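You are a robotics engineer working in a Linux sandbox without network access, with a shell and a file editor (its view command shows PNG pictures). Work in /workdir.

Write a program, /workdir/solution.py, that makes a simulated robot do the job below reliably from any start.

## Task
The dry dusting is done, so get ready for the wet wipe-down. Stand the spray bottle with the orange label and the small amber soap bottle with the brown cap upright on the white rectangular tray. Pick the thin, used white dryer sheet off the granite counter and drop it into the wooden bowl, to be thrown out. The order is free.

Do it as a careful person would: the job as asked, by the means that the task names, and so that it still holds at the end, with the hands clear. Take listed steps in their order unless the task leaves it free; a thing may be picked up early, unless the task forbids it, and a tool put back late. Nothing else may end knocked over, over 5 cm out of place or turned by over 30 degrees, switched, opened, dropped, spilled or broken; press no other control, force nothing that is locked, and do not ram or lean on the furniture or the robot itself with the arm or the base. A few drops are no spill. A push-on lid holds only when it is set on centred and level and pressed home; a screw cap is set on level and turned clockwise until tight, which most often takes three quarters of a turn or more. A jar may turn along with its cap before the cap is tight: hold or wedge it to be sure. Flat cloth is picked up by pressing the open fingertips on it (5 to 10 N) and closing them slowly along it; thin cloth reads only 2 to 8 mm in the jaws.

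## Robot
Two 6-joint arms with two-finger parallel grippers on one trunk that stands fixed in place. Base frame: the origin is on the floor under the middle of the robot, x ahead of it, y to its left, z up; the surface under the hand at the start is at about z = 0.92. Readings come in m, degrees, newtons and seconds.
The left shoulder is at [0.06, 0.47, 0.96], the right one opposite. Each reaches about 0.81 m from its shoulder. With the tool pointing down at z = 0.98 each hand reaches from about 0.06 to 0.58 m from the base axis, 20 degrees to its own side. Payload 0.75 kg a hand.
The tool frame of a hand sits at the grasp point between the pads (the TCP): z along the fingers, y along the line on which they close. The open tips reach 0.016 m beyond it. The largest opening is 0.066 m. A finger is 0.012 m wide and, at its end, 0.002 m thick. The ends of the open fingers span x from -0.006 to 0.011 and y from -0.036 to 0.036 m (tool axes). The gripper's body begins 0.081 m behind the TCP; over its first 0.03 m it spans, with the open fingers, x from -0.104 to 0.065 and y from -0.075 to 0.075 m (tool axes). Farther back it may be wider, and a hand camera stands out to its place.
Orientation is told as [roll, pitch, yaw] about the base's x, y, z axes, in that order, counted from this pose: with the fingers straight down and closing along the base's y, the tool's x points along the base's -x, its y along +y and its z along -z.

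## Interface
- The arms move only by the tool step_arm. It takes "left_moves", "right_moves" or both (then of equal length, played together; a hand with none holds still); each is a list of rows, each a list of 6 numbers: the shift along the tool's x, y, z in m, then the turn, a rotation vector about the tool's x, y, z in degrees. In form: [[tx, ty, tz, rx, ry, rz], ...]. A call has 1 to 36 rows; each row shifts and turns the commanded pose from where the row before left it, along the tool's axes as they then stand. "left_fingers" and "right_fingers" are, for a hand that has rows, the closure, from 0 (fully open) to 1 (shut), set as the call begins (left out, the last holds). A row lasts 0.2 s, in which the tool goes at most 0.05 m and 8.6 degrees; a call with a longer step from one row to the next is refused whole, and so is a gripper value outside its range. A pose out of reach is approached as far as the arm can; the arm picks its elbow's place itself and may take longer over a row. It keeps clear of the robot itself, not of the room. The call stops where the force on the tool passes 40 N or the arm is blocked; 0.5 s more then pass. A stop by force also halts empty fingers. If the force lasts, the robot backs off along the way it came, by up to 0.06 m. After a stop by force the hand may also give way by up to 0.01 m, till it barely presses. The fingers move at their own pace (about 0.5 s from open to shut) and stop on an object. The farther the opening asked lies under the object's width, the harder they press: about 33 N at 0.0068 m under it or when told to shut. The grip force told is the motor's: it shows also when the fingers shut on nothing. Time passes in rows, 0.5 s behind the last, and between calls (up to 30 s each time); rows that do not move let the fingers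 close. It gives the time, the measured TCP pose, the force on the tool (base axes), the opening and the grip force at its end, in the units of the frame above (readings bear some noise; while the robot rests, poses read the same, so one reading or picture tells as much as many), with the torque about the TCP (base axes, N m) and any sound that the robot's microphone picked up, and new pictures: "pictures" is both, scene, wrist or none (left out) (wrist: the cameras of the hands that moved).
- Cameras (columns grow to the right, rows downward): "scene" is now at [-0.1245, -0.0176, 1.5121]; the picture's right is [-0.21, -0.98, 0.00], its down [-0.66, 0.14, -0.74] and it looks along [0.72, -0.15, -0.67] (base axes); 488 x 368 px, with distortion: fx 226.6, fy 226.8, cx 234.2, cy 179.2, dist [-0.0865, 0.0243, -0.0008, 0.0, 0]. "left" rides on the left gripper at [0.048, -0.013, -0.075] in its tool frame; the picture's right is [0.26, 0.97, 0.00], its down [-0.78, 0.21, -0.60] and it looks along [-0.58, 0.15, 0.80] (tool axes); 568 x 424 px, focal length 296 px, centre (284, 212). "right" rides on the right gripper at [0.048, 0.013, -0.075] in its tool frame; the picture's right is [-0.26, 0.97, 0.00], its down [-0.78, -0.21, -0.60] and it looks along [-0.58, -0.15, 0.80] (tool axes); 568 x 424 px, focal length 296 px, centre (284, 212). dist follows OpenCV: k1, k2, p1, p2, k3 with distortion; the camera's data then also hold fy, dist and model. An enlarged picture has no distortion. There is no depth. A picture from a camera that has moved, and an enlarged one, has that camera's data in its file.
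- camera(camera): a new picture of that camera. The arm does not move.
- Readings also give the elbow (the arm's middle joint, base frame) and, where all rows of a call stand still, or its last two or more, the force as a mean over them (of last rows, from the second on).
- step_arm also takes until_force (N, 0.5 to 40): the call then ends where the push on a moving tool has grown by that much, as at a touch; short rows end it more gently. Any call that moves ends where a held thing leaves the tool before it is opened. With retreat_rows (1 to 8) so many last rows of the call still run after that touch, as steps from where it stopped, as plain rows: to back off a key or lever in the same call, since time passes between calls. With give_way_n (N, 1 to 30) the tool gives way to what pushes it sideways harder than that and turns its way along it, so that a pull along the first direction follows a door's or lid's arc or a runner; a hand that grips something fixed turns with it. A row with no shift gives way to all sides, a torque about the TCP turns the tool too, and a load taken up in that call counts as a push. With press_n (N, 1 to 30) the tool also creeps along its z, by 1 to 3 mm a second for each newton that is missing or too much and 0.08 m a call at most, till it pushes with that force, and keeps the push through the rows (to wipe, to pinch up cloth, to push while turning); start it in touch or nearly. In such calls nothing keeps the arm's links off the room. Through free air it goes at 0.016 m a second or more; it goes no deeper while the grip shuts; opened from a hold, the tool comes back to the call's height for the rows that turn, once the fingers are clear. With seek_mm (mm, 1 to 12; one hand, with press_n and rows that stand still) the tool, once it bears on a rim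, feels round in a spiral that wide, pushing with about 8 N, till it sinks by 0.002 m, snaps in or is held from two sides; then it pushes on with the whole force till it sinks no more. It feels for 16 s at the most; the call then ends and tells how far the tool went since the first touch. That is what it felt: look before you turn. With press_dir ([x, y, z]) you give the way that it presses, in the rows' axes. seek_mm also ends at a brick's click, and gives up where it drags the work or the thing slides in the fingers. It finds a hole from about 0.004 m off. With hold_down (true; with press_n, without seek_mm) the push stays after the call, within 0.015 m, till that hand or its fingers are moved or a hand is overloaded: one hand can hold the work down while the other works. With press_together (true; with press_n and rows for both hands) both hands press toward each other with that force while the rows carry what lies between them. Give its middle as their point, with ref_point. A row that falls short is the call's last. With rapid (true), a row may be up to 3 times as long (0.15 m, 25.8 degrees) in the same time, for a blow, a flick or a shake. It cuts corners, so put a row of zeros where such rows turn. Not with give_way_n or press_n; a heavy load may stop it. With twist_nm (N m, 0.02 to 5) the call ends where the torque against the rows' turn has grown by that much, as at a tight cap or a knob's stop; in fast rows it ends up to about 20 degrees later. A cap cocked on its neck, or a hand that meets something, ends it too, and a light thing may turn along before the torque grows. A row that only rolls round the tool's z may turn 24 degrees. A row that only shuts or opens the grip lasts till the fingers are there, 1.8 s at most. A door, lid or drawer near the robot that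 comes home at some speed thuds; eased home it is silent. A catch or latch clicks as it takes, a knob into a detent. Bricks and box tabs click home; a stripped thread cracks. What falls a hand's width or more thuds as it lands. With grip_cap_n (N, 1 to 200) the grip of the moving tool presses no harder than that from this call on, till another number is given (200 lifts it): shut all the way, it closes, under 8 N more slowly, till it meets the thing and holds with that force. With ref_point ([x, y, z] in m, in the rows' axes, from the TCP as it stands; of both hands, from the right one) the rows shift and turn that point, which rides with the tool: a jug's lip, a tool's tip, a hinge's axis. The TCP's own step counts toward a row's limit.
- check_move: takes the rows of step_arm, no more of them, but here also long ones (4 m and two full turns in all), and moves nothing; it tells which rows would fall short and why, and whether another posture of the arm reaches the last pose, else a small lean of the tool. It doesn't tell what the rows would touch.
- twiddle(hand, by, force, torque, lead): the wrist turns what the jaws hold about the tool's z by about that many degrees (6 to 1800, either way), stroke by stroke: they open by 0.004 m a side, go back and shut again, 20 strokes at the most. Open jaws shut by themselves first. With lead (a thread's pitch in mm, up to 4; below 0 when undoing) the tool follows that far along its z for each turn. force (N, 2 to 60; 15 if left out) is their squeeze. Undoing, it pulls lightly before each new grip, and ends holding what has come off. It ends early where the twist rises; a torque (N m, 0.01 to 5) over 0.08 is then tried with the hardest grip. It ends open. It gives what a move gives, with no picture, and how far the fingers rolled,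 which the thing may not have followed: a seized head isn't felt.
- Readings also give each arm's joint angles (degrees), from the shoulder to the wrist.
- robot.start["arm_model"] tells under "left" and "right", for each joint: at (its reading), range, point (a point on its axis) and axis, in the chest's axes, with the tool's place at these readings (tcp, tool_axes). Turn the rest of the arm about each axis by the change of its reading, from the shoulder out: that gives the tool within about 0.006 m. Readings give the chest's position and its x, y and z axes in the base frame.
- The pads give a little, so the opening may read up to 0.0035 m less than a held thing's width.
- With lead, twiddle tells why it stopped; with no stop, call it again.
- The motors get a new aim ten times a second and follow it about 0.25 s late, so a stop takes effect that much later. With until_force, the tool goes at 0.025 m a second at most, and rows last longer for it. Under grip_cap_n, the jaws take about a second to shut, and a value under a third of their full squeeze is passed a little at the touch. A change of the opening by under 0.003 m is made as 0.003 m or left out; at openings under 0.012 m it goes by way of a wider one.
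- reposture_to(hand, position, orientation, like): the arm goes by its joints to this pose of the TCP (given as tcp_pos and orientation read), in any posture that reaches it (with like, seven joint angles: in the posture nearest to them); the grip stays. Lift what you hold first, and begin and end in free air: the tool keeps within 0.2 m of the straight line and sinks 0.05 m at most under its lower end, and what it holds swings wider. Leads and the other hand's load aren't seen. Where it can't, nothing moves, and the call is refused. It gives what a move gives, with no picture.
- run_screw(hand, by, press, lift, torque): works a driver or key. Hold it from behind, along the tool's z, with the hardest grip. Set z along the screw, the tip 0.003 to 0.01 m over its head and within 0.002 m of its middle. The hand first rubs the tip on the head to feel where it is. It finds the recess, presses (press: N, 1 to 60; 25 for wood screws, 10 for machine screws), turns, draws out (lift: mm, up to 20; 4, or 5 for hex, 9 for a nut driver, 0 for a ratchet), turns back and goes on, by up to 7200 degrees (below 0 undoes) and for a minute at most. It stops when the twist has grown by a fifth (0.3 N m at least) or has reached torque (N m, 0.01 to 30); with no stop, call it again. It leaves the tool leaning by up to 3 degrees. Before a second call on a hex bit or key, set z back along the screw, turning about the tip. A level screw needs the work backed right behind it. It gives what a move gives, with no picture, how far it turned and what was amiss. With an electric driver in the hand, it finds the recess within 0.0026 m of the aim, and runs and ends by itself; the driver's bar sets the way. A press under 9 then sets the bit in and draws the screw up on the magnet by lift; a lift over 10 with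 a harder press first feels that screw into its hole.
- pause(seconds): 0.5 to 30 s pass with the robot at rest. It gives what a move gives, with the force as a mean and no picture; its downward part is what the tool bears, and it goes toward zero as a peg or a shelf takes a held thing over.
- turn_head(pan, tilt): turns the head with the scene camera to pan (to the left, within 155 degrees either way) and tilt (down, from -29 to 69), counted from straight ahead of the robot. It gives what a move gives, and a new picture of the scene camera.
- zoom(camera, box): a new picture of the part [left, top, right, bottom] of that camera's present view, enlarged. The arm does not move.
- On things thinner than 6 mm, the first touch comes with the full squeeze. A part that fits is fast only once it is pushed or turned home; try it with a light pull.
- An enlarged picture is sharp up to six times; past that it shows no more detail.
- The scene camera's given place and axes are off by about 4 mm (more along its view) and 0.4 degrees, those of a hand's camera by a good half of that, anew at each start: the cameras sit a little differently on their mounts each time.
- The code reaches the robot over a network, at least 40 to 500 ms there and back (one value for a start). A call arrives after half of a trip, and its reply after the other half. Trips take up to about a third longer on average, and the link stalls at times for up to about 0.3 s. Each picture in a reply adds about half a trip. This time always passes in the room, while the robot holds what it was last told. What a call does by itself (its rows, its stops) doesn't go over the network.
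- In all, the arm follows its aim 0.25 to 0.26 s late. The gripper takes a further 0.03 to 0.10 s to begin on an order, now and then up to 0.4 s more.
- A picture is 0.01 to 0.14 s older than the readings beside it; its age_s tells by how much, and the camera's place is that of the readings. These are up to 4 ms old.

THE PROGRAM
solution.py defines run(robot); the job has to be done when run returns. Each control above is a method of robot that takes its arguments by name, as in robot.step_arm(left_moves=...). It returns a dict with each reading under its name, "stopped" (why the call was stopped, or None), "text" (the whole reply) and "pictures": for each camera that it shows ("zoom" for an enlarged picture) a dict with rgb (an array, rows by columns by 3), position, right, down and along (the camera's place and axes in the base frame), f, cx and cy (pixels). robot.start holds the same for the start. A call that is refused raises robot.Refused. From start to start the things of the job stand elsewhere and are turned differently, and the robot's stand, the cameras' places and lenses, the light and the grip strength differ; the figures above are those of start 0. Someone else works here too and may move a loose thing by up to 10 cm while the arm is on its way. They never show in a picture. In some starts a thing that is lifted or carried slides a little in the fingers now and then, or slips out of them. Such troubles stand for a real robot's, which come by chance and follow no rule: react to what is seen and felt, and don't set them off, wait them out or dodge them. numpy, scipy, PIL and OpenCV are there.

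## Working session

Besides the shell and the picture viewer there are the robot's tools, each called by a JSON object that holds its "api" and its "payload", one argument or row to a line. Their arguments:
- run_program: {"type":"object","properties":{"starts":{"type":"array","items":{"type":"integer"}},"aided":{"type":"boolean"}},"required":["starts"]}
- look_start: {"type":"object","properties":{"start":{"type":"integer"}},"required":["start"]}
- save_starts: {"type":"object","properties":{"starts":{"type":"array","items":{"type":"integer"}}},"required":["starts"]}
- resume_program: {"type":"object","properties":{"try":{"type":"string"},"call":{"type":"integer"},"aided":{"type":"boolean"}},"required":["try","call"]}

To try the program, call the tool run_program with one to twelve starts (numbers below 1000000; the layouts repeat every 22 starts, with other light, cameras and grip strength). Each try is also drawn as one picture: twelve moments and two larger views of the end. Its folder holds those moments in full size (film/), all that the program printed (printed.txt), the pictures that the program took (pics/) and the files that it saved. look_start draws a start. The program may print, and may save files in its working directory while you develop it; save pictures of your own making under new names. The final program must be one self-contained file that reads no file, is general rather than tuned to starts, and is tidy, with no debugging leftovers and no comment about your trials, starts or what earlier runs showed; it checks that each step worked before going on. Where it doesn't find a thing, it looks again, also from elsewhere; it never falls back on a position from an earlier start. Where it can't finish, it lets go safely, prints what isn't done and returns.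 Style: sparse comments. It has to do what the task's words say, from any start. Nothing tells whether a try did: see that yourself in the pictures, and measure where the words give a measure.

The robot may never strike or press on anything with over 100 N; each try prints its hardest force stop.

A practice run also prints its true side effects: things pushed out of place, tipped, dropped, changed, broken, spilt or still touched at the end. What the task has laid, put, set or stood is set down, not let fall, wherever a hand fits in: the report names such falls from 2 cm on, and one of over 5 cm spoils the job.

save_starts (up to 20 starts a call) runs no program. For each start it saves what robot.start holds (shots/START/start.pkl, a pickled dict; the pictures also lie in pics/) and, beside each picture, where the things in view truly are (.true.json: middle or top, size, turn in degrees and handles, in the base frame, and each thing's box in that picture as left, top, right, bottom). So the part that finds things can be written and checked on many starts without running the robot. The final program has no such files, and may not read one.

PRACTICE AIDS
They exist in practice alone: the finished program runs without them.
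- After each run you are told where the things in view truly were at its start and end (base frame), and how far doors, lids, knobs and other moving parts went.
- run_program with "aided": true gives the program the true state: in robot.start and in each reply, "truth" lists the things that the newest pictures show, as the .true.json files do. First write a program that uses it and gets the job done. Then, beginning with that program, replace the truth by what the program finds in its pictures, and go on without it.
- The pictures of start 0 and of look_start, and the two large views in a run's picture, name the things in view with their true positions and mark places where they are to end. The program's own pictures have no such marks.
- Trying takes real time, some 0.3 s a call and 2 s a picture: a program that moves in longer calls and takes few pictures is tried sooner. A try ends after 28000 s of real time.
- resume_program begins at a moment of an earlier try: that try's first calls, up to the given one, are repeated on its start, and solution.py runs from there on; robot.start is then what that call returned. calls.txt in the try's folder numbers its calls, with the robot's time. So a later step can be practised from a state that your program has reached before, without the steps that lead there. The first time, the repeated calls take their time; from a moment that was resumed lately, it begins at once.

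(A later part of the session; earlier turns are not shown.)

```bash
cd /workdir && sed -n '/^\[63 /,/^\[104 /p' runs/007_start25/log.txt | grep -v "  hand\|tray changed" | cut -c1-200; sed -n '/^\[62 /,/^\[70 /p' runs/007_start24/log.txt | grep step | cut -c1-150; cd dev; ls ../runs/007_start25/*sight* | tail -7
```

```text
[63 68s]   step left 5 {'grip_cap_n': 40, 'left_fingers': 1.0} [0.4775, 0.1812, 0.9987] F [3.4, -3.8, 7.6] w 0.0497 23.0  
[63 68s] took soap bottle foot [0.0571 0.0016 0.0512] axis [-0.75  0.   -0.67] noz None s 0.70
[64 70s]   step left 8 {} [0.4775, 0.1808, 1.0409] F [-1.0, 1.4, -12.4] w 0.0497 22.9  
[65 71s]   step left 4 {} [0.4775, 0.1815, 1.068] F [0.0, 0.0, -11.6] w 0.0497 23.1  
[67 71s] hold soap bottle foot [0.0551 0.0015 0.0539] axis [-0.7  -0.   -0.71] noz None s 0.92 world [0.4831 0.194  0.9889] [-0.054  0.028  0.998]
[69 76s]   step left 17 {} [0.3621, -0.057, 1.0861] F [-8.9, 20.8, -12.0] w 0.0497 22.9  
[71 76s] hold soap bottle foot [ 0.0562 -0.0015  0.0518] axis [-0.73  0.02 -0.68] noz None s 0.90 world [ 0.3666 -0.0408  1.0066] [ 0.03  -0.003  1.   ]
[73 79s]   step left 6 {} [0.3599, -0.064, 1.0583] F [1.7, -4.6, 6.2] w 0.0497 23.0  
[74 80s]   step left 2 {} [0.3591, -0.0622, 1.0471] F [3.8, -6.6, 6.7] w 0.0497 22.9  
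[75 81s]   step left 1 {} [0.3583, -0.0625, 1.0466] F [0.0, 2.4, -1.9] w 0.0497 23.1  
[76 82s]   step left 1 {} [0.3576, -0.0615, 1.045] F [-1.8, 4.6, -5.8] w 0.0497 22.7  
[77 83s]   step left 1 {} [0.3572, -0.0617, 1.0482] F [-6.9, 15.0, -9.6] w 0.0497 23.3  
[78 84s]   step left 5 {} [0.3579, -0.0626, 1.0451] F [2.4, -8.2, 5.4] w 0.0497 23.0  
[79 85s]   step left 2 {} [0.3582, -0.0625, 1.0431] F [1.1, -6.4, 5.8] w 0.0497 22.9  
[80 86s]   step left 2 {} [0.3586, -0.0631, 1.0406] F [2.0, -8.9, 7.6] w 0.0497 22.7  
[81 87s]   step left 2 {} [0.3591, -0.0646, 1.0409] F [3.6, -13.3, 13.0] w 0.0496 22.5  
[83 87s] hold soap bottle foot [ 0.041  -0.0058  0.0666] axis [-0.64  0.06 -0.76] noz None s 0.73 world [ 0.3818 -0.0662  0.9615] [-0.075  0.121  0.99 ]
[84 90s]   step left 7 {} [0.3473, -0.0497, 1.0408] F [-9.3, 20.0, -8.5] w 0.0495 22.5  
[85 91s]   step left 2 {} [0.3488, -0.0529, 1.0521] F [-10.2, 20.9, -9.9] w 0.0495 22.4  
[86 93s]   step left 5 {} [0.3505, -0.0549, 1.0447] F [2.2, -4.8, 6.5] w 0.0495 22.6  
[87 94s]   step left 2 {} [0.3507, -0.0545, 1.0401] F [2.7, -5.3, 9.1] w 0.0495 22.3  
[88 95s]   step left 2 {} [0.3514, -0.0564, 1.0403] F [5.8, -12.2, 12.8] w 0.0494 22.7  
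[90 95s] hold soap bottle foot [0.0559 0.0007 0.0545] axis [-0.72  0.01 -0.7 ] noz None s 0.78 world [ 0.3555 -0.0325  0.9598] [ 0.041 -0.1    0.994]
[91 97s]   step left 6 {} [0.3551, -0.0637, 1.0411] F [3.9, -13.8, 7.9] w 0.049 21.5  
[92 98s]   step left 2 {} [0.357, -0.0612, 1.041] F [-4.5, 6.9, -7.1] w 0.049 21.3  
[93 99s]   step left 2 {} [0.3609, -0.0591, 1.0503] F [-5.7, 14.3, -10.2] w 0.049 21.2  
[94 100s]   step left 1 {} [0.36, -0.0599, 1.0537] F [-5.0, 15.4, -10.0] w 0.049 20.9  
[95 101s]   step left 1 {} [0.3565, -0.062, 1.0551] F [-6.6, 17.8, -9.5] w 0.049 21.5  
[96 103s]   step left 7 {} [0.3581, -0.064, 1.0483] F [2.2, -6.3, 5.1] w 0.049 21.5  
[97 104s]   step left 2 {} [0.3578, -0.0649, 1.0436] F [0.9, -3.9, 6.0] w 0.049 21.2  
[98 105s]   step left 2 {} [0.3581, -0.0656, 1.041] F [5.1, -12.5, 10.2] w 0.049 21.2  
[99 106s]   step left 2 {} [0.3587, -0.0666, 1.0409] F [4.2, -14.4, 12.4] w 0.049 20.5  
[101 106s] hold soap bottle foot [0.0654 0.001  0.0424] axis [-0.85  0.   -0.53] noz None s 0.90 world [ 0.3594 -0.0375  0.9607] [ 0.126 -0.164  0.978]
[102 108s]   step left 3 {'left_fingers': 0.0} [0.3591, -0.0653, 1.0356] F [-1.0, 3.0, 2.1] w 0.0659 0.1  
[103 111s]   step left 11 {} [0.311, -0.0179, 1.0895] F [8.1, -16.8, 3.4] w 0.0659 0.1  
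[104 115s]   step left 17 {} [0.2383, 0.4356, 1.2634] F [-3.4, -4.1, -15.7] w 0.0659 0.1  
[62 86s]   step right 5 {'grip_cap_n': 40, 'right_fingers': 1.0} [0.5682, -0.0902, 0.9919] F [-2.8, -2.9, 1.5] w 0.0496 26.1  
[63 89s]   step right 8 {} [0.5687, -0.0894, 1.0416] F [-7.8, -6.0, -9.4] w 0.0491 25.8  
[64 91s]   step right 3 {} [0.5682, -0.0899, 1.0604] F [-11.3, -9.1, -11.1] w 0.0491 26.5  
[68 98s]   step right 21 {} [0.3793, -0.3148, 1.0986] F [9.4, 5.5, 3.3] w 0.0491 25.5  
../runs/007_start25/v067_sight.pkl
../runs/007_start25/v071_sight.pkl
../runs/007_start25/v083_sight.pkl
../runs/007_start25/v090_sight.pkl
../runs/007_start25/v101_sight.pkl
../runs/007_start25/v115_sight.pkl
../runs/007_start25/v125_sight.pkl
```

```bash
cd /workdir && wc -l dev/p*.py && cat dev/build.sh && cat dev/p1_geom.py
```

```text
  116 dev/p1_geom.py
  180 dev/p2_view.py
  386 dev/p2b_find.py
  157 dev/p3_arm.py
  249 dev/p4_plan.py
  441 dev/p5_job.py
 1529 total
#!/bin/sh
cd /workdir
cat dev/p1_geom.py dev/p2_view.py dev/p2b_find.py dev/p3_arm.py dev/p4_plan.py dev/p5_job.py > dev/src.py
cp dev/src.py solution.py
[ "$1" = dbg ] && cat dev/dbg.py >> solution.py
python3 -m py_compile solution.py
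"""Stands the spray bottle and the soap bottle on the tray and puts the dryer sheet in the bowl.

All places are in the frame of the scene camera. A hand finds its true pose in that frame by
matching the granite's speckle in its own picture against the scene camera's.
"""
from copy import copy
from dataclasses import dataclass, replace

import cv2
import numpy as np
from scipy.optimize import least_squares
from scipy.spatial import cKDTree
from scipy.spatial.distance import cdist
from scipy.spatial.transform import Rotation

COUNTER = 0.92
UP = np.array([0.0, 0.0, 1.0])
FINGERS_DOWN = np.diag([-1.0, 1.0, -1.0])


class Trouble(Exception):
    """A step did not work; the job goes on from a fresh look."""


def unit(v):
    return v / np.maximum(np.linalg.norm(v, axis=-1, keepdims=True), 1e-9)


def dot(a, b):
    return np.sum(a * b, axis=-1)


def level(angle):
    return np.stack([np.cos(angle), np.sin(angle), np.zeros_like(angle)], axis=-1)


def bearing(v):
    return np.arctan2(v[..., 1], v[..., 0])


def turn(rotvec):
    return Rotation.from_rotvec(rotvec).as_matrix()


def rotvec(matrix):
    return Rotation.from_matrix(matrix).as_rotvec()


def onto(a, b):
    """The smallest rotation that takes one direction to another."""
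    axis = np.cross(a, b)
    return turn(unit(axis) * np.arctan2(np.linalg.norm(axis), dot(a, b)))


def apart(a, b):
    return np.linalg.norm(a[..., :2] - b[..., :2], axis=-1)


def tool_axes(heading, dip):
    """Fingers pointing along a heading and dipping below level (radians), closing level."""
    return turn(UP * heading) @ turn([0.0, dip - np.pi / 2, 0.0]) @ FINGERS_DOWN


def grid(*axes):
    return np.stack(np.meshgrid(*axes, indexing="ij"), axis=-1).reshape(-1, len(axes))


@dataclass
class Pose:
    """Place and axes of a tool, or a stack of them."""
    p: np.ndarray
    R: np.ndarray

    def shifted(self, by):
        return Pose(self.p + by, self.R)

    def backed(self, distance):
        return self.shifted(-distance * self.R[..., 2])

    def __getitem__(self, i):
        return Pose(self.p[i], self.R[i])


TOOL = Pose(np.zeros(3), np.eye(3))


def stack(poses):
    return Pose(np.concatenate([q.p.reshape(-1, 3) for q in poses]),
                np.concatenate([q.R.reshape(-1, 3, 3) for q in poses]))


def steps_between(a, b, step, step_deg):
    angle = np.degrees(np.linalg.norm(rotvec(a.R.T @ b.R)))
    return int(np.ceil(max(np.linalg.norm(b.p - a.p) / step, angle / step_deg, 1.0)))


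def line(a, b, step=0.01):
    n = steps_between(a, b, step, 2.0)
    t = np.linspace(0.0, 1.0, n + 1)[:, None]
    return Pose(a.p + t * (b.p - a.p), a.R @ turn(t * rotvec(a.R.T @ b.R)))


def climb(score, start, steps, rounds):
    """Pattern search for the parameters with the best score."""
    best, steps = np.array(start, float), np.array(steps, float)
    moves = grid(*[[0, -1, 1, -2, 2] if len(best) < 4 else [0, -1, 1]] * len(best))
    for _ in range(rounds):
        for _ in range(8):
            tried = best + moves * steps
            winner = int(np.argmax(score(tried)))
            best = tried[winner]
            if winner == 0:
                break
        steps = steps / 2
    return best
```

```bash
cd /workdir && cat dev/p2_view.py
```

```text
def blur(image, sigma):
    return cv2.GaussianBlur(image, (0, 0), sigma)


def lookup(image, pixels, outside=0.0):
    """The image's values at pixels given in an array of any shape."""
    flat = np.clip(pixels, -9, 9000).astype(np.float32).reshape(-1, 2)
    padded = np.resize(flat, (len(flat) // 1000 + 1, 1000, 2))
    values = cv2.remap(image, padded, None, cv2.INTER_LINEAR, borderValue=(outside,) * 4)
    return values.reshape(-1, *image.shape[2:])[:len(flat)].reshape(pixels.shape[:-1] + image.shape[2:])


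class View:
    """A picture with its pinhole camera, its colour maps and the distance to known things in it."""

    def __init__(self, picture):
        self.rgb = np.ascontiguousarray(picture["rgb"])
        self.eye = np.array(picture["position"], float)
        self.axes = turn(rotvec(np.array([picture[k] for k in ("right", "down", "along")], float).T))
        self.f, self.centre = picture["f"], np.array([picture["cx"], picture["cy"]])
        self.free = np.full(self.rgb.shape[:2], 9.0, np.float32)
        self.maps = {}

    @classmethod
    def stitched(cls, tiles, f=650.0):
        low = np.min([-np.array([t["cx"], t["cy"]]) / t["f"] for t in tiles], axis=0)
        high = np.max([(t["rgb"].shape[1::-1] - np.array([t["cx"], t["cy"]])) / t["f"] for t in tiles], axis=0)
        width, height = (int(n) for n in (high - low) * f)
        canvas = np.zeros((height, width, 4), np.uint8)
        for t in tiles:
            k = f / t["f"]
            warp = np.array([[k, 0, -low[0] * f - k * t["cx"]], [0, k, -low[1] * f - k * t["cy"]]])
            cv2.warpAffine(cv2.cvtColor(t["rgb"], cv2.COLOR_RGB2RGBA), warp, (width, height), canvas,
                           cv2.INTER_LINEAR, cv2.BORDER_TRANSPARENT)
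        view = cls({**tiles[0], "rgb": canvas[..., :3], "f": f, "cx": -low[0] * f, "cy": -low[1] * f})
        view.free[canvas[..., 3] == 0] = 0.0
        return view

    def project(self, points):
        local = (points - self.eye) @ self.axes
        return self.centre + self.f * local[..., :2] / np.maximum(local[..., 2:], 1e-4)

    def sample(self, image, points, outside=0.0):
        return lookup(image, self.project(points), outside)

    def seen(self, colour, points):
        """A colour's rating at these points, and whether each is in sight."""
        pixels = self.project(points)
        in_sight = lookup(self.free, pixels) > np.linalg.norm(points - self.eye, axis=-1)
        return lookup(self.maps[colour], pixels), in_sight

    def move(self, pivot, shift, rotation):
        self.eye = pivot + shift + rotation @ (self.eye - pivot)
        self.axes = rotation @ self.axes

    def cover_hull(self, points):
        if ((points - self.eye) @ self.axes[:, 2]).min() > 0.0:
            hull = cv2.convexHull(np.clip(self.project(points), -5000, 5000).astype(np.int32))
            self.free = cv2.fillConvexPoly(self.free.copy(), hull, 0.0)

    def cover_balls(self, balls):
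        depths = (balls[:, :3] - self.eye) @ self.axes[:, 2]
        distances = np.linalg.norm(balls[:, :3] - self.eye, axis=1)
        layer = np.full_like(self.free, 9.0)
        for i in np.argsort(-distances):
            if depths[i] > 0.4 * distances[i]:
                column, row = self.project(balls[i, :3])
                radius = self.f * balls[i, 3] * np.sqrt(distances[i] / depths[i]) / depths[i]
                cv2.circle(layer, (int(column), int(row)), int(radius) + 1, float(distances[i]), -1)
        self.free = np.minimum(self.free, layer)


class Chart:
    """A grid of points on a level plane, for seeing it from straight above."""

    def __init__(self, low, high, cell, z=COUNTER):
        self.low, self.cell, self.z = np.array(low[:2], float), cell, z
        xs, ys = (np.arange(low[i], high[i], cell) for i in (0, 1))
        self.points = grid(xs, ys, [z]).reshape(len(xs), len(ys), 3)

    def at(self, columns_rows):
        xy = self.low + self.cell * np.asarray(columns_rows, float)[..., ::-1]
        return np.concatenate([xy, np.full_like(xy[..., :1], self.z)], axis=-1)


def speckles(view, chart):
    """Places and descriptors of the granite's flecks."""
    grey = view.sample(cv2.cvtColor(view.rgb, cv2.COLOR_RGB2GRAY).astype(np.float32), chart.points)
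    detail = blur(grey, 1.0) - blur(grey, 8.0)
    even = np.clip(128 + 55 * detail / np.sqrt(blur(detail ** 2, 8.0) + 16), 0, 255).astype(np.uint8)
    sift = cv2.SIFT_create(contrastThreshold=0.03)
    keys = list({k.pt: k for k in sift.detect(even)}.values())
    for key in keys:
        key.angle = 0
    keys, descriptors = sift.compute(even, keys)
    return chart.at(np.array([k.pt for k in keys]).reshape(-1, 2)), descriptors


class Granite:
    """The counter's pattern as the scene camera sees it."""

    def __init__(self, view):
        self.view = view
        self.points, self.descriptors = speckles(view, Chart((0.2, -0.8), (1.05, 0.85), 0.0015))

    def match(self, view):
        """The same flecks as another view and the scene camera place them, or None."""
        middle = view.eye + 0.3 * level(bearing(view.axes[:, 2]))
        points, descriptors = speckles(view, Chart(middle - 0.34, middle + 0.34, 0.0015))
        near = np.abs(self.points - middle)[:, :2].max(axis=1) < 0.44
        if len(points) < 30 or near.sum() < 30:
            return None
        known = self.points[near]
        gate = np.uint8(cdist(points, known) < 0.11)
        pairs = cv2.BFMatcher().knnMatch(descriptors, self.descriptors[near], 2, mask=gate)
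        good = [p[0] for p in pairs if len(p) == 2 and p[0].distance < 0.85 * p[1].distance]
        if len(good) < 30:
            return None
        seen, known = points[[m.queryIdx for m in good]], known[[m.trainIdx for m in good]]
        _, agree = cv2.findHomography(seen[:, :2], known[:, :2], cv2.RANSAC, 0.003, maxIters=5000)
        if agree is None or agree.sum() < 30:
            return None
        return seen[agree.ravel() > 0], known[agree.ravel() > 0]

    def align(self, hands, scene_too=False):
        """Shift and turn (six numbers) of the scene camera and of each hand that make the flecks meet.
        A hand is given as (view, its tool point, matched flecks)."""
        scene = self.view

        def landed(view, pivot, points, fix):
            rotation = turn(fix[3:])
            eye, rays = pivot + fix[:3] + rotation @ (view.eye - pivot), (points - view.eye) @ rotation.T
            return (eye + rays * (COUNTER - eye[2]) / rays[:, 2:])[:, :2]

        def fixes_of(x):
            return (x if scene_too else np.r_[np.zeros(6), x]).reshape(-1, 6)

        def misfit(x):
            fixes = fixes_of(x)
            millimetre = 0.001 * (1 + fixes[0, 2] / (scene.eye[2] - COUNTER))
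            terms = [fixes[0] / np.repeat([0.005, 0.007], 3)]
            for (view, pivot, (seen, known)), fix in zip(hands, fixes[1:]):
                gap = landed(view, pivot, seen, fix) - landed(scene, scene.eye, known, fixes[0])
                terms += [np.arcsinh(gap.ravel() / millimetre), fix / np.repeat([0.005, 0.05], 3)]
            return np.concatenate(terms)

        return fixes_of(least_squares(misfit, np.zeros(6 * (len(hands) + scene_too)), x_scale=0.01).x)


# One open finger's outline in the tool's axes: lower edge, tip, upper edge.
FINGER = np.array([[0.0163, 0.0585, -0.029], [0.008, 0.0338, 0.0177], [-0.0013, 0.033, 0.016], [-0.0196, 0.0384, -0.031]])
MIRROR = np.array([1.0, -1.0, 1.0])
WIDEST = 0.066


def mount_error(view, tool):
    """How far a hand camera sits off its given place (tool axes), from where its open fingers show."""
    grey = blur(view.rgb.astype(np.float32).mean(axis=2), 1.0) + 8
    edges = FINGER[:-1, None] + np.linspace(0.05, 0.95, 20)[:, None] * np.diff(FINGER, axis=0)[:, None]

    def score(shifts, width):
        total = -0.5 * np.linalg.norm(shifts, axis=1)
        for side, sign in ((edges, 1), (edges * MIRROR, -1)):
            pixels = view.project(tool.p + (side - shifts[:, None, None]) @ tool.R.T)
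            out = sign * width * unit(pixels[:, :, -1:] - pixels[:, :, :1])[..., ::-1] * [-1, 1]
            ratio = lookup(grey, pixels + out, 50.0) / lookup(grey, pixels - out, 50.0)
            total = total + np.clip(np.log(ratio), -0.7, 0.7).mean(axis=(1, 2))
        return total

    shifts = grid(*[np.linspace(-0.008, 0.008, 9)] * 3)
    return climb(lambda s: score(s, 2.0), shifts[np.argmax(score(shifts, 5.0))], [0.001] * 3, 3)


def cover_fingers(view, tool, opening):
    outline = np.concatenate([FINGER, FINGER[[0, 3]] + 0.75 * (FINGER[[0, 3]] - FINGER[[1, 2]])])
    outline = outline - [0, (WIDEST - opening) / 2 + 0.001, 0]
    for side in (outline, outline * MIRROR):
        view.cover_hull(tool.p + side @ tool.R.T)
```

```bash
cd /workdir && cat dev/p2b_find.py
```

```text
def ramp(x, zero, one):
    return np.clip((x - zero) / (one - zero), 0.0, 1.0)


def disc(radius):
    return cv2.getStructuringElement(cv2.MORPH_ELLIPSE, (2 * radius + 1,) * 2)


def granite_colour(view, flecks):
    return np.nanmedian(view.sample(blur(view.rgb.astype(np.float32), 5), flecks, np.nan), axis=0)


def classify(view, grey):
    """Rates each pixel for the colours of the job, taking the granite's colour as neutral."""
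    rgb = blur(view.rgb.astype(np.float32), 0.9) / grey
    light = rgb.mean(axis=2)
    a, b = ((rgb[..., i] - rgb[..., i + 1]) / (light + 0.05) for i in (0, 1))
    hue, strength = np.degrees(np.arctan2(b, a)), np.hypot(a, b)

    def tint(low, high, least):
        return ramp(hue, low - 4, low + 4) * ramp(hue, high + 4, high - 4) * ramp(strength, 0.6 * least, least)

    plain = cv2.morphologyEx(light, cv2.MORPH_OPEN, disc(4))
    neutral = ramp(strength, 0.2, 0.13)
    pale = ramp(plain, 1.15, 1.45) * neutral
    warmth = blur(a + b, 1.5)
    grain = cv2.medianBlur(np.uint8(np.clip(255 * (cv2.dilate(light, disc(3)) - cv2.erode(light, disc(3))), 0, 255)), 15)
    smooth = cv2.dilate(ramp(grain, 130.0, 95.0), disc(5))
    maps = {"red": tint(-5, 25, 0.26), "brown": tint(27, 54, 0.27), "tan": tint(54, 97, 0.18),
            "black": ramp(cv2.dilate(light, disc(1)), 0.65, 0.4),
            "dark": ramp(cv2.morphologyEx(light, cv2.MORPH_CLOSE, disc(4)), 1.05, 0.75) * ramp(strength, 0.25, 0.15),
            "white": ramp(plain, 0.65, 1.0) * neutral * ramp(warmth, 0.04, -0.005),
            "pale": pale * smooth, "tray": pale * smooth * ramp(warmth, -0.05, -0.015),
            "glare": ramp(view.rgb.min(axis=2), 230.0, 245.0),
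            "granite": cv2.morphologyEx(ramp(grain, 45.0, 80.0) * ramp(blur(strength, 3), 0.2, 0.12), cv2.MORPH_OPEN, disc(9)),
            "floor": cv2.morphologyEx(tint(35, 75, 0.17) * ramp(light, 0.8, 0.65), cv2.MORPH_OPEN, disc(8))}
    view.maps = {name: image.astype(np.float32) for name, image in maps.items()}


def tally(view, colour, inside, outside):
    """Per candidate: the colour summed inside its outline, the share in sight there, and the same outside."""
    sums = []
    for points in (inside, outside):
        values, in_sight = view.seen(colour, points)
        sums += [(values * in_sight).mean(axis=1), in_sight.mean(axis=1)]
    return np.array(sums)


def contrast(tallies, weight=1.0):
    inside, share, outside, outside_share = np.sum(tallies, axis=0)
    return inside / np.maximum(share, 0.3) - weight * outside / np.maximum(outside_share, 0.3), share


def ball_chain(a, b, radius, count):
    return np.c_[np.linspace(a, b, count), np.full(count, radius)]


@dataclass
class Tray:
    middle: np.ndarray
    yaw: float
    score: float = 0.0
    HALF = np.array([0.13, 0.085])
    TOP = COUNTER + 0.039

    def beyond(self, points):
        """How far these places lie outside the tray's edges, along and across it."""
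        return np.abs((points[..., :2] - self.middle[:2]) @ turn(UP * self.yaw)[:2, :2]) - self.HALF

    def margin(self, points):
        return -self.beyond(points).max(axis=-1)

    def spot(self, along, across):
        return self.middle + along * level(self.yaw) + across * level(self.yaw + np.pi / 2)

    def outline(self):
        top = np.array([self.spot(*((self.HALF + 0.01) * signs)) for signs in grid([-1, 1], [-1, 1])])
        return np.concatenate([top, top - 0.025 * UP])


def find_tray(views, known=None):
    """The tray, if it is seen. A known one is kept unless another place near it fits clearly better."""
    t = np.linspace(-0.92, 0.92, 14)
    edge = np.concatenate([np.c_[t * 0 + s, t] for s in (-1, 1)] + [np.c_[t, t * 0 + s] for s in (-1, 1)])
    field = grid(t[::3], t[::3]) * 0.8

    def score(params, margin):
        middles = np.c_[params[:, :2], np.full(len(params), Tray.TOP)][:, None]
        frames = np.stack([level(params[:, 2]), level(params[:, 2] + np.pi / 2)], axis=1)
        out, tallies = np.trunc(edge) @ frames, []
        for view in views:
            rim = middles + (edge * Tray.HALF) @ frames
            rim[..., 2] -= 0.016 * (dot(view.eye - rim, out) > 0)
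            inside = np.concatenate([rim - margin * out, middles + (field * Tray.HALF) @ frames], axis=1)
            tallies.append(tally(view, "tray", inside, rim + margin * out))
        return contrast(tallies)[0]

    low, high = ((0.25, -0.6), (0.75, 0.6)) if known is None else (known.middle - 0.13, known.middle + 0.13)
    spots = Chart(low, high, 0.012, Tray.TOP).points.reshape(-1, 3)
    likely = blur(np.maximum(views[0].maps["tray"], views[0].free < 9), 15)
    spots = spots[views[0].sample(likely, spots) > 0.4]
    if not len(spots):
        return known
    params = np.concatenate([spots * [1, 1, 0] + UP * yaw for yaw in np.radians(np.arange(-90, 90, 10))])
    best = params[np.argmax(score(params, 0.015))]
    for margin in (0.008, 0.003):
        best = climb(lambda p: score(p, margin), best, [margin / 2, margin / 2, 4 * margin], 2)
    tray = Tray(np.r_[best[:2], Tray.TOP], best[2], float(score(best[None], 0.008)[0]))
    needed = 0.5 if known is None else max(0.5, score(np.r_[known.middle[:2], known.yaw][None], 0.008)[0] + 0.15)
    return tray if tray.score > needed else known


@dataclass
class Bowl:
    middle: np.ndarray
    score: float = 0.0
    RADIUS = 0.094
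    RIM = COUNTER + 0.052

    def ring(self, radius, drop=0.0):
        return self.middle - drop * UP + radius * level(np.linspace(-np.pi, np.pi, 32, endpoint=False))

    def balls(self):
        return np.c_[np.concatenate([self.ring(0.092, 0.006), self.ring(0.08, 0.03)]), np.full(64, 0.009)]

    def frames(self, points, eye):
        """Whether each point is seen through the bowl's opening."""
        return apart(eye + (points - eye) * (self.RIM - eye[2]) / (points[..., 2:] - eye[2]), self.middle) < self.RADIUS


def find_bowl(view, near=None):
    """The bowl, by the outline of its rim."""
    def score(params, margin):
        middles = np.c_[params, np.full(len(params), Bowl.RIM)][:, None]
        away = bearing(middles - view.eye)
        ring, far = level(away + np.linspace(-np.pi, np.pi, 41)[1:]), level(away + np.linspace(-2.1, 2.1, 30))
        return contrast([tally(view, "brown", middles + (Bowl.RADIUS - margin) * ring,
                               middles + (Bowl.RADIUS + margin) * far)])[0]

    low, high = ((0.2, -0.6), (0.75, 0.75)) if near is None else (near - 0.14, near + 0.14)
    params = Chart(low, high, 0.01).points.reshape(-1, 3)[:, :2]
    best = climb(lambda p: score(p, 0.004), params[np.argmax(score(params, 0.012))], [0.004, 0.004], 3)
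    bowl = Bowl(np.r_[best, Bowl.RIM], float(score(best[None], 0.008)[0]))
    return bowl if bowl.score > 0.5 else None


@dataclass(frozen=True)
class Kind:
    """Shape and colours of a bottle, by height over its foot. A band is (colour, from, to, how much
    of it has that colour)."""
    name: str
    profile: tuple
    bands: tuple
    grip_height: float
    dips: tuple
    has_nozzle: bool = False

    @property
    def height(self):
        return self.profile[-1][0]

    def radius(self, height):
        return np.interp(height, *np.transpose(self.profile))


SPRAY = Kind("spray bottle",
             ((0, .032), (.11, .032), (.122, .026), (.135, .02), (.146, .018), (.16, .019), (.168, .0172),
              (.186, .0172), (.19, .013), (.223, .013)),
             (("red", .056, .097, .65), ("white", .097, .167, .9), ("black", .168, .186, .7), ("brown", .012, .056, .65)),
             grip_height=0.147, dips=(22, 30, 38), has_nozzle=True)
SOAP = Kind("soap bottle",
            ((0, .026), (.105, .026), (.122, .014), (.127, .0152), (.15, .0152)),
            (("tan", .008, .097, .75), ("brown", .127, .15, .9)),
            grip_height=0.078, dips=(22, 29, 36, 44))


@dataclass(eq=False)
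class Bottle:
    kind: Kind
    foot: np.ndarray
    axis: np.ndarray
    nozzle: np.ndarray = None
    score: float = 0.0

    @property
    def upright(self):
        return self.axis[2] > 0.9

    def at(self, height):
        return self.foot + np.multiply.outer(height, self.axis)

    def balls(self):
        heights = np.arange(0.02, self.kind.height - 0.005, 0.012)
        balls = [np.c_[self.at(heights), self.kind.radius(heights)]]
        if self.nozzle is not None:
            balls += [ball_chain(self.at(0.211) - 0.012 * self.nozzle, self.at(0.211) + 0.036 * self.nozzle, 0.012, 5),
                      ball_chain(self.at(0.195) + 0.025 * self.nozzle, self.at(0.168) + 0.033 * self.nozzle, 0.006, 4)]
        return np.concatenate(balls)

    def moved(self, old, new):
        """The bottle as it goes along with a tool from one pose to another."""
        rotation = new.R @ old.R.T
        return replace(self, foot=new.p + rotation @ (self.foot - old.p), axis=rotation @ self.axis,
                       nozzle=None if self.nozzle is None else rotation @ self.nozzle)


def band_tally(view, kind, band, feet, axes, margin):
    colour, low, high, _ = band
    to_eye = view.eye - (feet + axes * (low + high) / 2)
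    side = unit(np.cross(axes, to_eye))
    front = np.cross(side, axes)
    widen = 1 / np.sqrt(1 - (kind.radius((low + high) / 2) / np.maximum(dot(to_eye, front), 0.05)) ** 2)
    frame = np.stack([axes, side * widen[:, None], front], axis=1)
    heights, arc = np.linspace(low + margin, high - margin, 8), np.linspace(-0.8, 0.8, 7)

    def outline(grow):
        flanks = [np.c_[heights, sign * (kind.radius(heights) + grow), 0 * heights] for sign in (-1, 1)]
        ends = [np.c_[0 * arc + end, arc * r, np.sqrt(1 - arc ** 2) * r]
                for end, r in ((low - grow, kind.radius(low)), (high + grow, kind.radius(high)))]
        return np.concatenate(flanks + ends)

    inside, outside = (feet[:, None] + outline(grow) @ frame for grow in (-margin, margin))
    if high == kind.height:
        from_top = dot(view.eye - feet, axes) > high
        outside[from_top, -len(arc):] = (feet[:, None] + (outline(margin)[-len(arc):] * [1, 1, -1]) @ frame)[from_top]
    return tally(view, colour, inside, outside)


def likeness(views, kind, feet, axes, margin):
    """From 0 to 1, how well the colour bands of each candidate fit. Two bands must be in sight."""
    marks, weights = [], []
    for band in kind.bands:
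        mark, share = contrast([band_tally(view, kind, band, feet, axes, margin) for view in views], 0.7)
        marks.append(np.log(np.maximum(mark / band[3], 0.0) + 0.1))
        weights.append(ramp(share, 0.1, 0.4))
    total = np.sum(weights, axis=0)
    return (np.exp(np.sum(np.multiply(marks, weights), axis=0) / np.maximum(total, 0.1)) - 0.1) * ramp(total, 1.0, 1.9)


def glimpse(views, kind, feet, axes):
    """A quick rating by the colour at the middle of each band."""
    rating = 0.0
    for colour, low, high, _ in kind.bands:
        seen = [view.seen(colour, feet + (low + high) / 2 * axes) for view in views]
        rating = rating + (0.1 + sum(value * ok for value, ok in seen)) / (0.3 + sum(ok for _, ok in seen))
    return rating


def find_bottle(views, kind, tray, near=None, reach=0.13, lying=False):
    """The bottle that best fits the pictures, in the whole work area or near a place, or None."""
    middle, body = kind.height / 2, kind.radius(0)

    def posed(params, floor):
        spots = np.c_[params[:, :2], np.full(len(params), floor)]
        if not lying:
            return spots, np.broadcast_to(UP, spots.shape)
        rise, slope = params[:, 3:].T[..., None] if params.shape[1] > 3 else (0.0, 0.0)
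        axes = unit(level(params[:, 2]) + slope * UP)
        return spots + (body + rise) * UP - middle * axes, axes

    low, high = ((0.2, -0.65), (0.85, 0.7)) if near is None else (near - reach, near + reach)
    area, found = Chart(low, high, 0.006).points.reshape(-1, 3) * [1, 1, 0], []
    for floor in (COUNTER, Tray.TOP):
        params = area
        if tray is not None:
            margin = tray.margin(area)
            params = area[margin < (0.05 if lying else -0.015)] if floor == COUNTER else area[margin > -0.1 * lying]
        if lying:
            params = np.concatenate([params + UP * angle for angle in np.radians(np.arange(0, 360, 10))])
        else:
            params = params[:, :2]
        params = params[np.argsort(-glimpse(views, kind, *posed(params, floor)))[:1500]]
        if not len(params):
            continue
        best = params[np.argmax(likeness(views, kind, *posed(params, floor), 0.005))]
        for margin, step in ((0.004, 0.003), (0.002, 0.001)):
            best = climb(lambda p: likeness(views, kind, *posed(p, floor), margin), best,
                         [step, step, 12 * step][:len(best)], 2)
        if lying:
            best = climb(lambda p: likeness(views, kind, *posed(p, floor), 0.003) - np.abs(p[:, 3:]) @ [2.0, 0.2],
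                         [*best, 0.0, 0.0], [0.003, 0.003, 0.03, 0.003, 0.04], 2)
        feet, axes = posed(best[None], floor)
        found.append(Bottle(kind, feet[0], axes[0].copy(), score=float(likeness(views, kind, feet, axes, 0.004)[0])))
    return max((b for b in found if b.score > 0.1), key=lambda b: b.score, default=None)


def nozzle_way(views, bottle):
    """The way in which the sprayer points: the one whose outline takes in the most dark."""
    ways = turn(np.radians(np.arange(0, 360, 10))[:, None] * bottle.axis) @ unit(np.cross(bottle.axis, [0.3, 0.2, 1.0]))
    head, fits = bottle.at(0.195), np.zeros(len(ways))
    for view in views:
        side = unit(np.cross(head - view.eye, bottle.axis))
        points = head + grid(*[np.linspace(-0.055, 0.055, 45)] * 2) @ [side, unit(np.cross(side, head - view.eye))]
        dark, in_sight = view.seen("dark", points)
        rays = unit(points - view.eye)
        for i, way in enumerate(ways):
            balls = replace(bottle, nozzle=way).balls()
            off_ray = np.linalg.norm(np.cross(balls[:, None, :3] - view.eye, rays), axis=-1)
            fits[i] += np.sum((dark - 0.45) * in_sight * (off_ray < 0.85 * balls[:, 3:]).any(axis=0))
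    return ways[np.argmax(fits)]


def fit_held(views, bottle, tool):
    """The bottle as it now sits in the fingers, where it may have slid and swung."""
    kind, across = bottle.kind, tool.R[:, 1]
    ahead, pivot = np.cross(across, bottle.axis), dot(tool.p - bottle.foot, bottle.axis)

    def posed(params):
        slide, swing, forward, lean, aside = params.T[..., None]
        axes = unit(bottle.axis + np.tan(swing) * ahead + lean * across)
        return bottle.at(pivot) + forward * ahead + aside * across - (pivot + slide) * axes, axes

    def score(params, margin):
        return likeness(views, kind, *posed(params), margin) - np.abs(params) @ [1.0, 0.1, 1.0, 0.5, 4.0]

    params = grid(np.arange(-0.012, 0.07, 0.004), np.radians(np.arange(-32, 33, 4)), np.arange(-0.012, 0.013, 0.004), [0], [0])
    best = params[np.argmax(score(params, 0.004))]
    best = climb(lambda p: score(p, 0.0025), best, [0.002, 0.03, 0.002, 0.02, 0.002], 3)
    feet, axes = posed(best[None])
    nozzle = None if bottle.nozzle is None else unit(bottle.nozzle - axes[0] * dot(bottle.nozzle, axes[0]))
    return Bottle(kind, feet[0], axes[0], nozzle, float(likeness(views, kind, feet, axes, 0.004)[0]))


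@dataclass
class Sheet:
    """The sheet's points as they show on the counter's level, and which of them are in the bowl."""
    points: np.ndarray
    in_bowl: np.ndarray

    @property
    def middle(self):
        mean = self.points.mean(axis=0)
        along = (self.points - mean) @ self.lengthwise
        return mean * [1, 1, 0] + COUNTER * UP + (along.min() + along.max()) / 2 * self.lengthwise

    @property
    def lengthwise(self):
        return np.r_[np.linalg.eigh(np.cov(self.points[:, :2].T))[1][:, 1], 0.0]


def paleness(views, points):
    """How pale the first view sees these points, and where it can tell. Glare needs a second view."""
    pale, known = views[0].seen("pale", points)
    shiny = views[0].sample(cv2.dilate(views[0].maps["glare"], disc(12)), points) > 0.5
    second = np.full(pale.shape, -1.0)
    for view in views[1:]:
        rating, in_sight = view.seen("pale", points)
        second = np.where(in_sight, np.maximum(second, rating), second)
    return np.where(shiny, np.minimum(pale, second), pale), known & ~(shiny & (second < 0))


def find_sheet(views, bowl, near=None):
    """The largest pale, smooth patch that is not a known thing."""
    chart = Chart((0.2, -0.55), (0.78, 0.75), 0.003, COUNTER + 0.006)
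    in_bowl = np.zeros(chart.points.shape[:2], bool) if bowl is None else bowl.frames(chart.points, views[0].eye)
    pale, known = paleness(views, chart.points)
    mask = cv2.morphologyEx(np.uint8((pale > 0.5) & known), cv2.MORPH_OPEN, disc(2))
    count, labels = cv2.connectedComponents(cv2.dilate(mask, disc(2)))
    sheets = []
    for label in range(1, count):
        patch = (labels == label) & (mask > 0)
        whole = not (patch[-2:].any() or patch[:, :2].any())
        if whole and 0.002 < patch.sum() * chart.cell ** 2 < 0.034:
            sheet = Sheet(chart.points[patch], in_bowl[patch])
            if near is None or apart(sheet.middle, near) < 0.16:
                sheets.append(sheet)
    return max(sheets, key=lambda s: len(s.points), default=None)


def find_clutter(views):
    """Balls that fill what stands on the counter unexplained: the columns through which no view sees granite."""
    scene, chart = views[0], Chart((0.3, -0.8), (0.95, 0.85), 0.02)
    explained = np.maximum.reduce([cv2.dilate(scene.maps["glare"], disc(14)), cv2.dilate(scene.maps["floor"], disc(4)),
                                   cv2.dilate(np.float32(scene.free < 9), disc(6))])
    solid = scene.sample(explained, chart.points + 0.02 * UP, 1.0) < 0.5
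    levels, heights = np.arange(0.02, 0.28, 0.02), np.zeros(solid.shape, np.float32)
    for height in levels:
        for view in views:
            solid &= view.sample(view.maps["granite"], chart.points + height * UP) < 0.5
        heights[solid] = height
    tall = cv2.morphologyEx(np.uint8(heights > 0.07), cv2.MORPH_OPEN, np.ones((2, 2), np.uint8))
    heights = cv2.dilate(heights, disc(3)) * cv2.dilate(tall, disc(1))
    points = np.concatenate([chart.points[heights > height - 0.03] + height * UP for height in levels[1:]])
    return np.c_[points, np.full(len(points), 0.014)]
```

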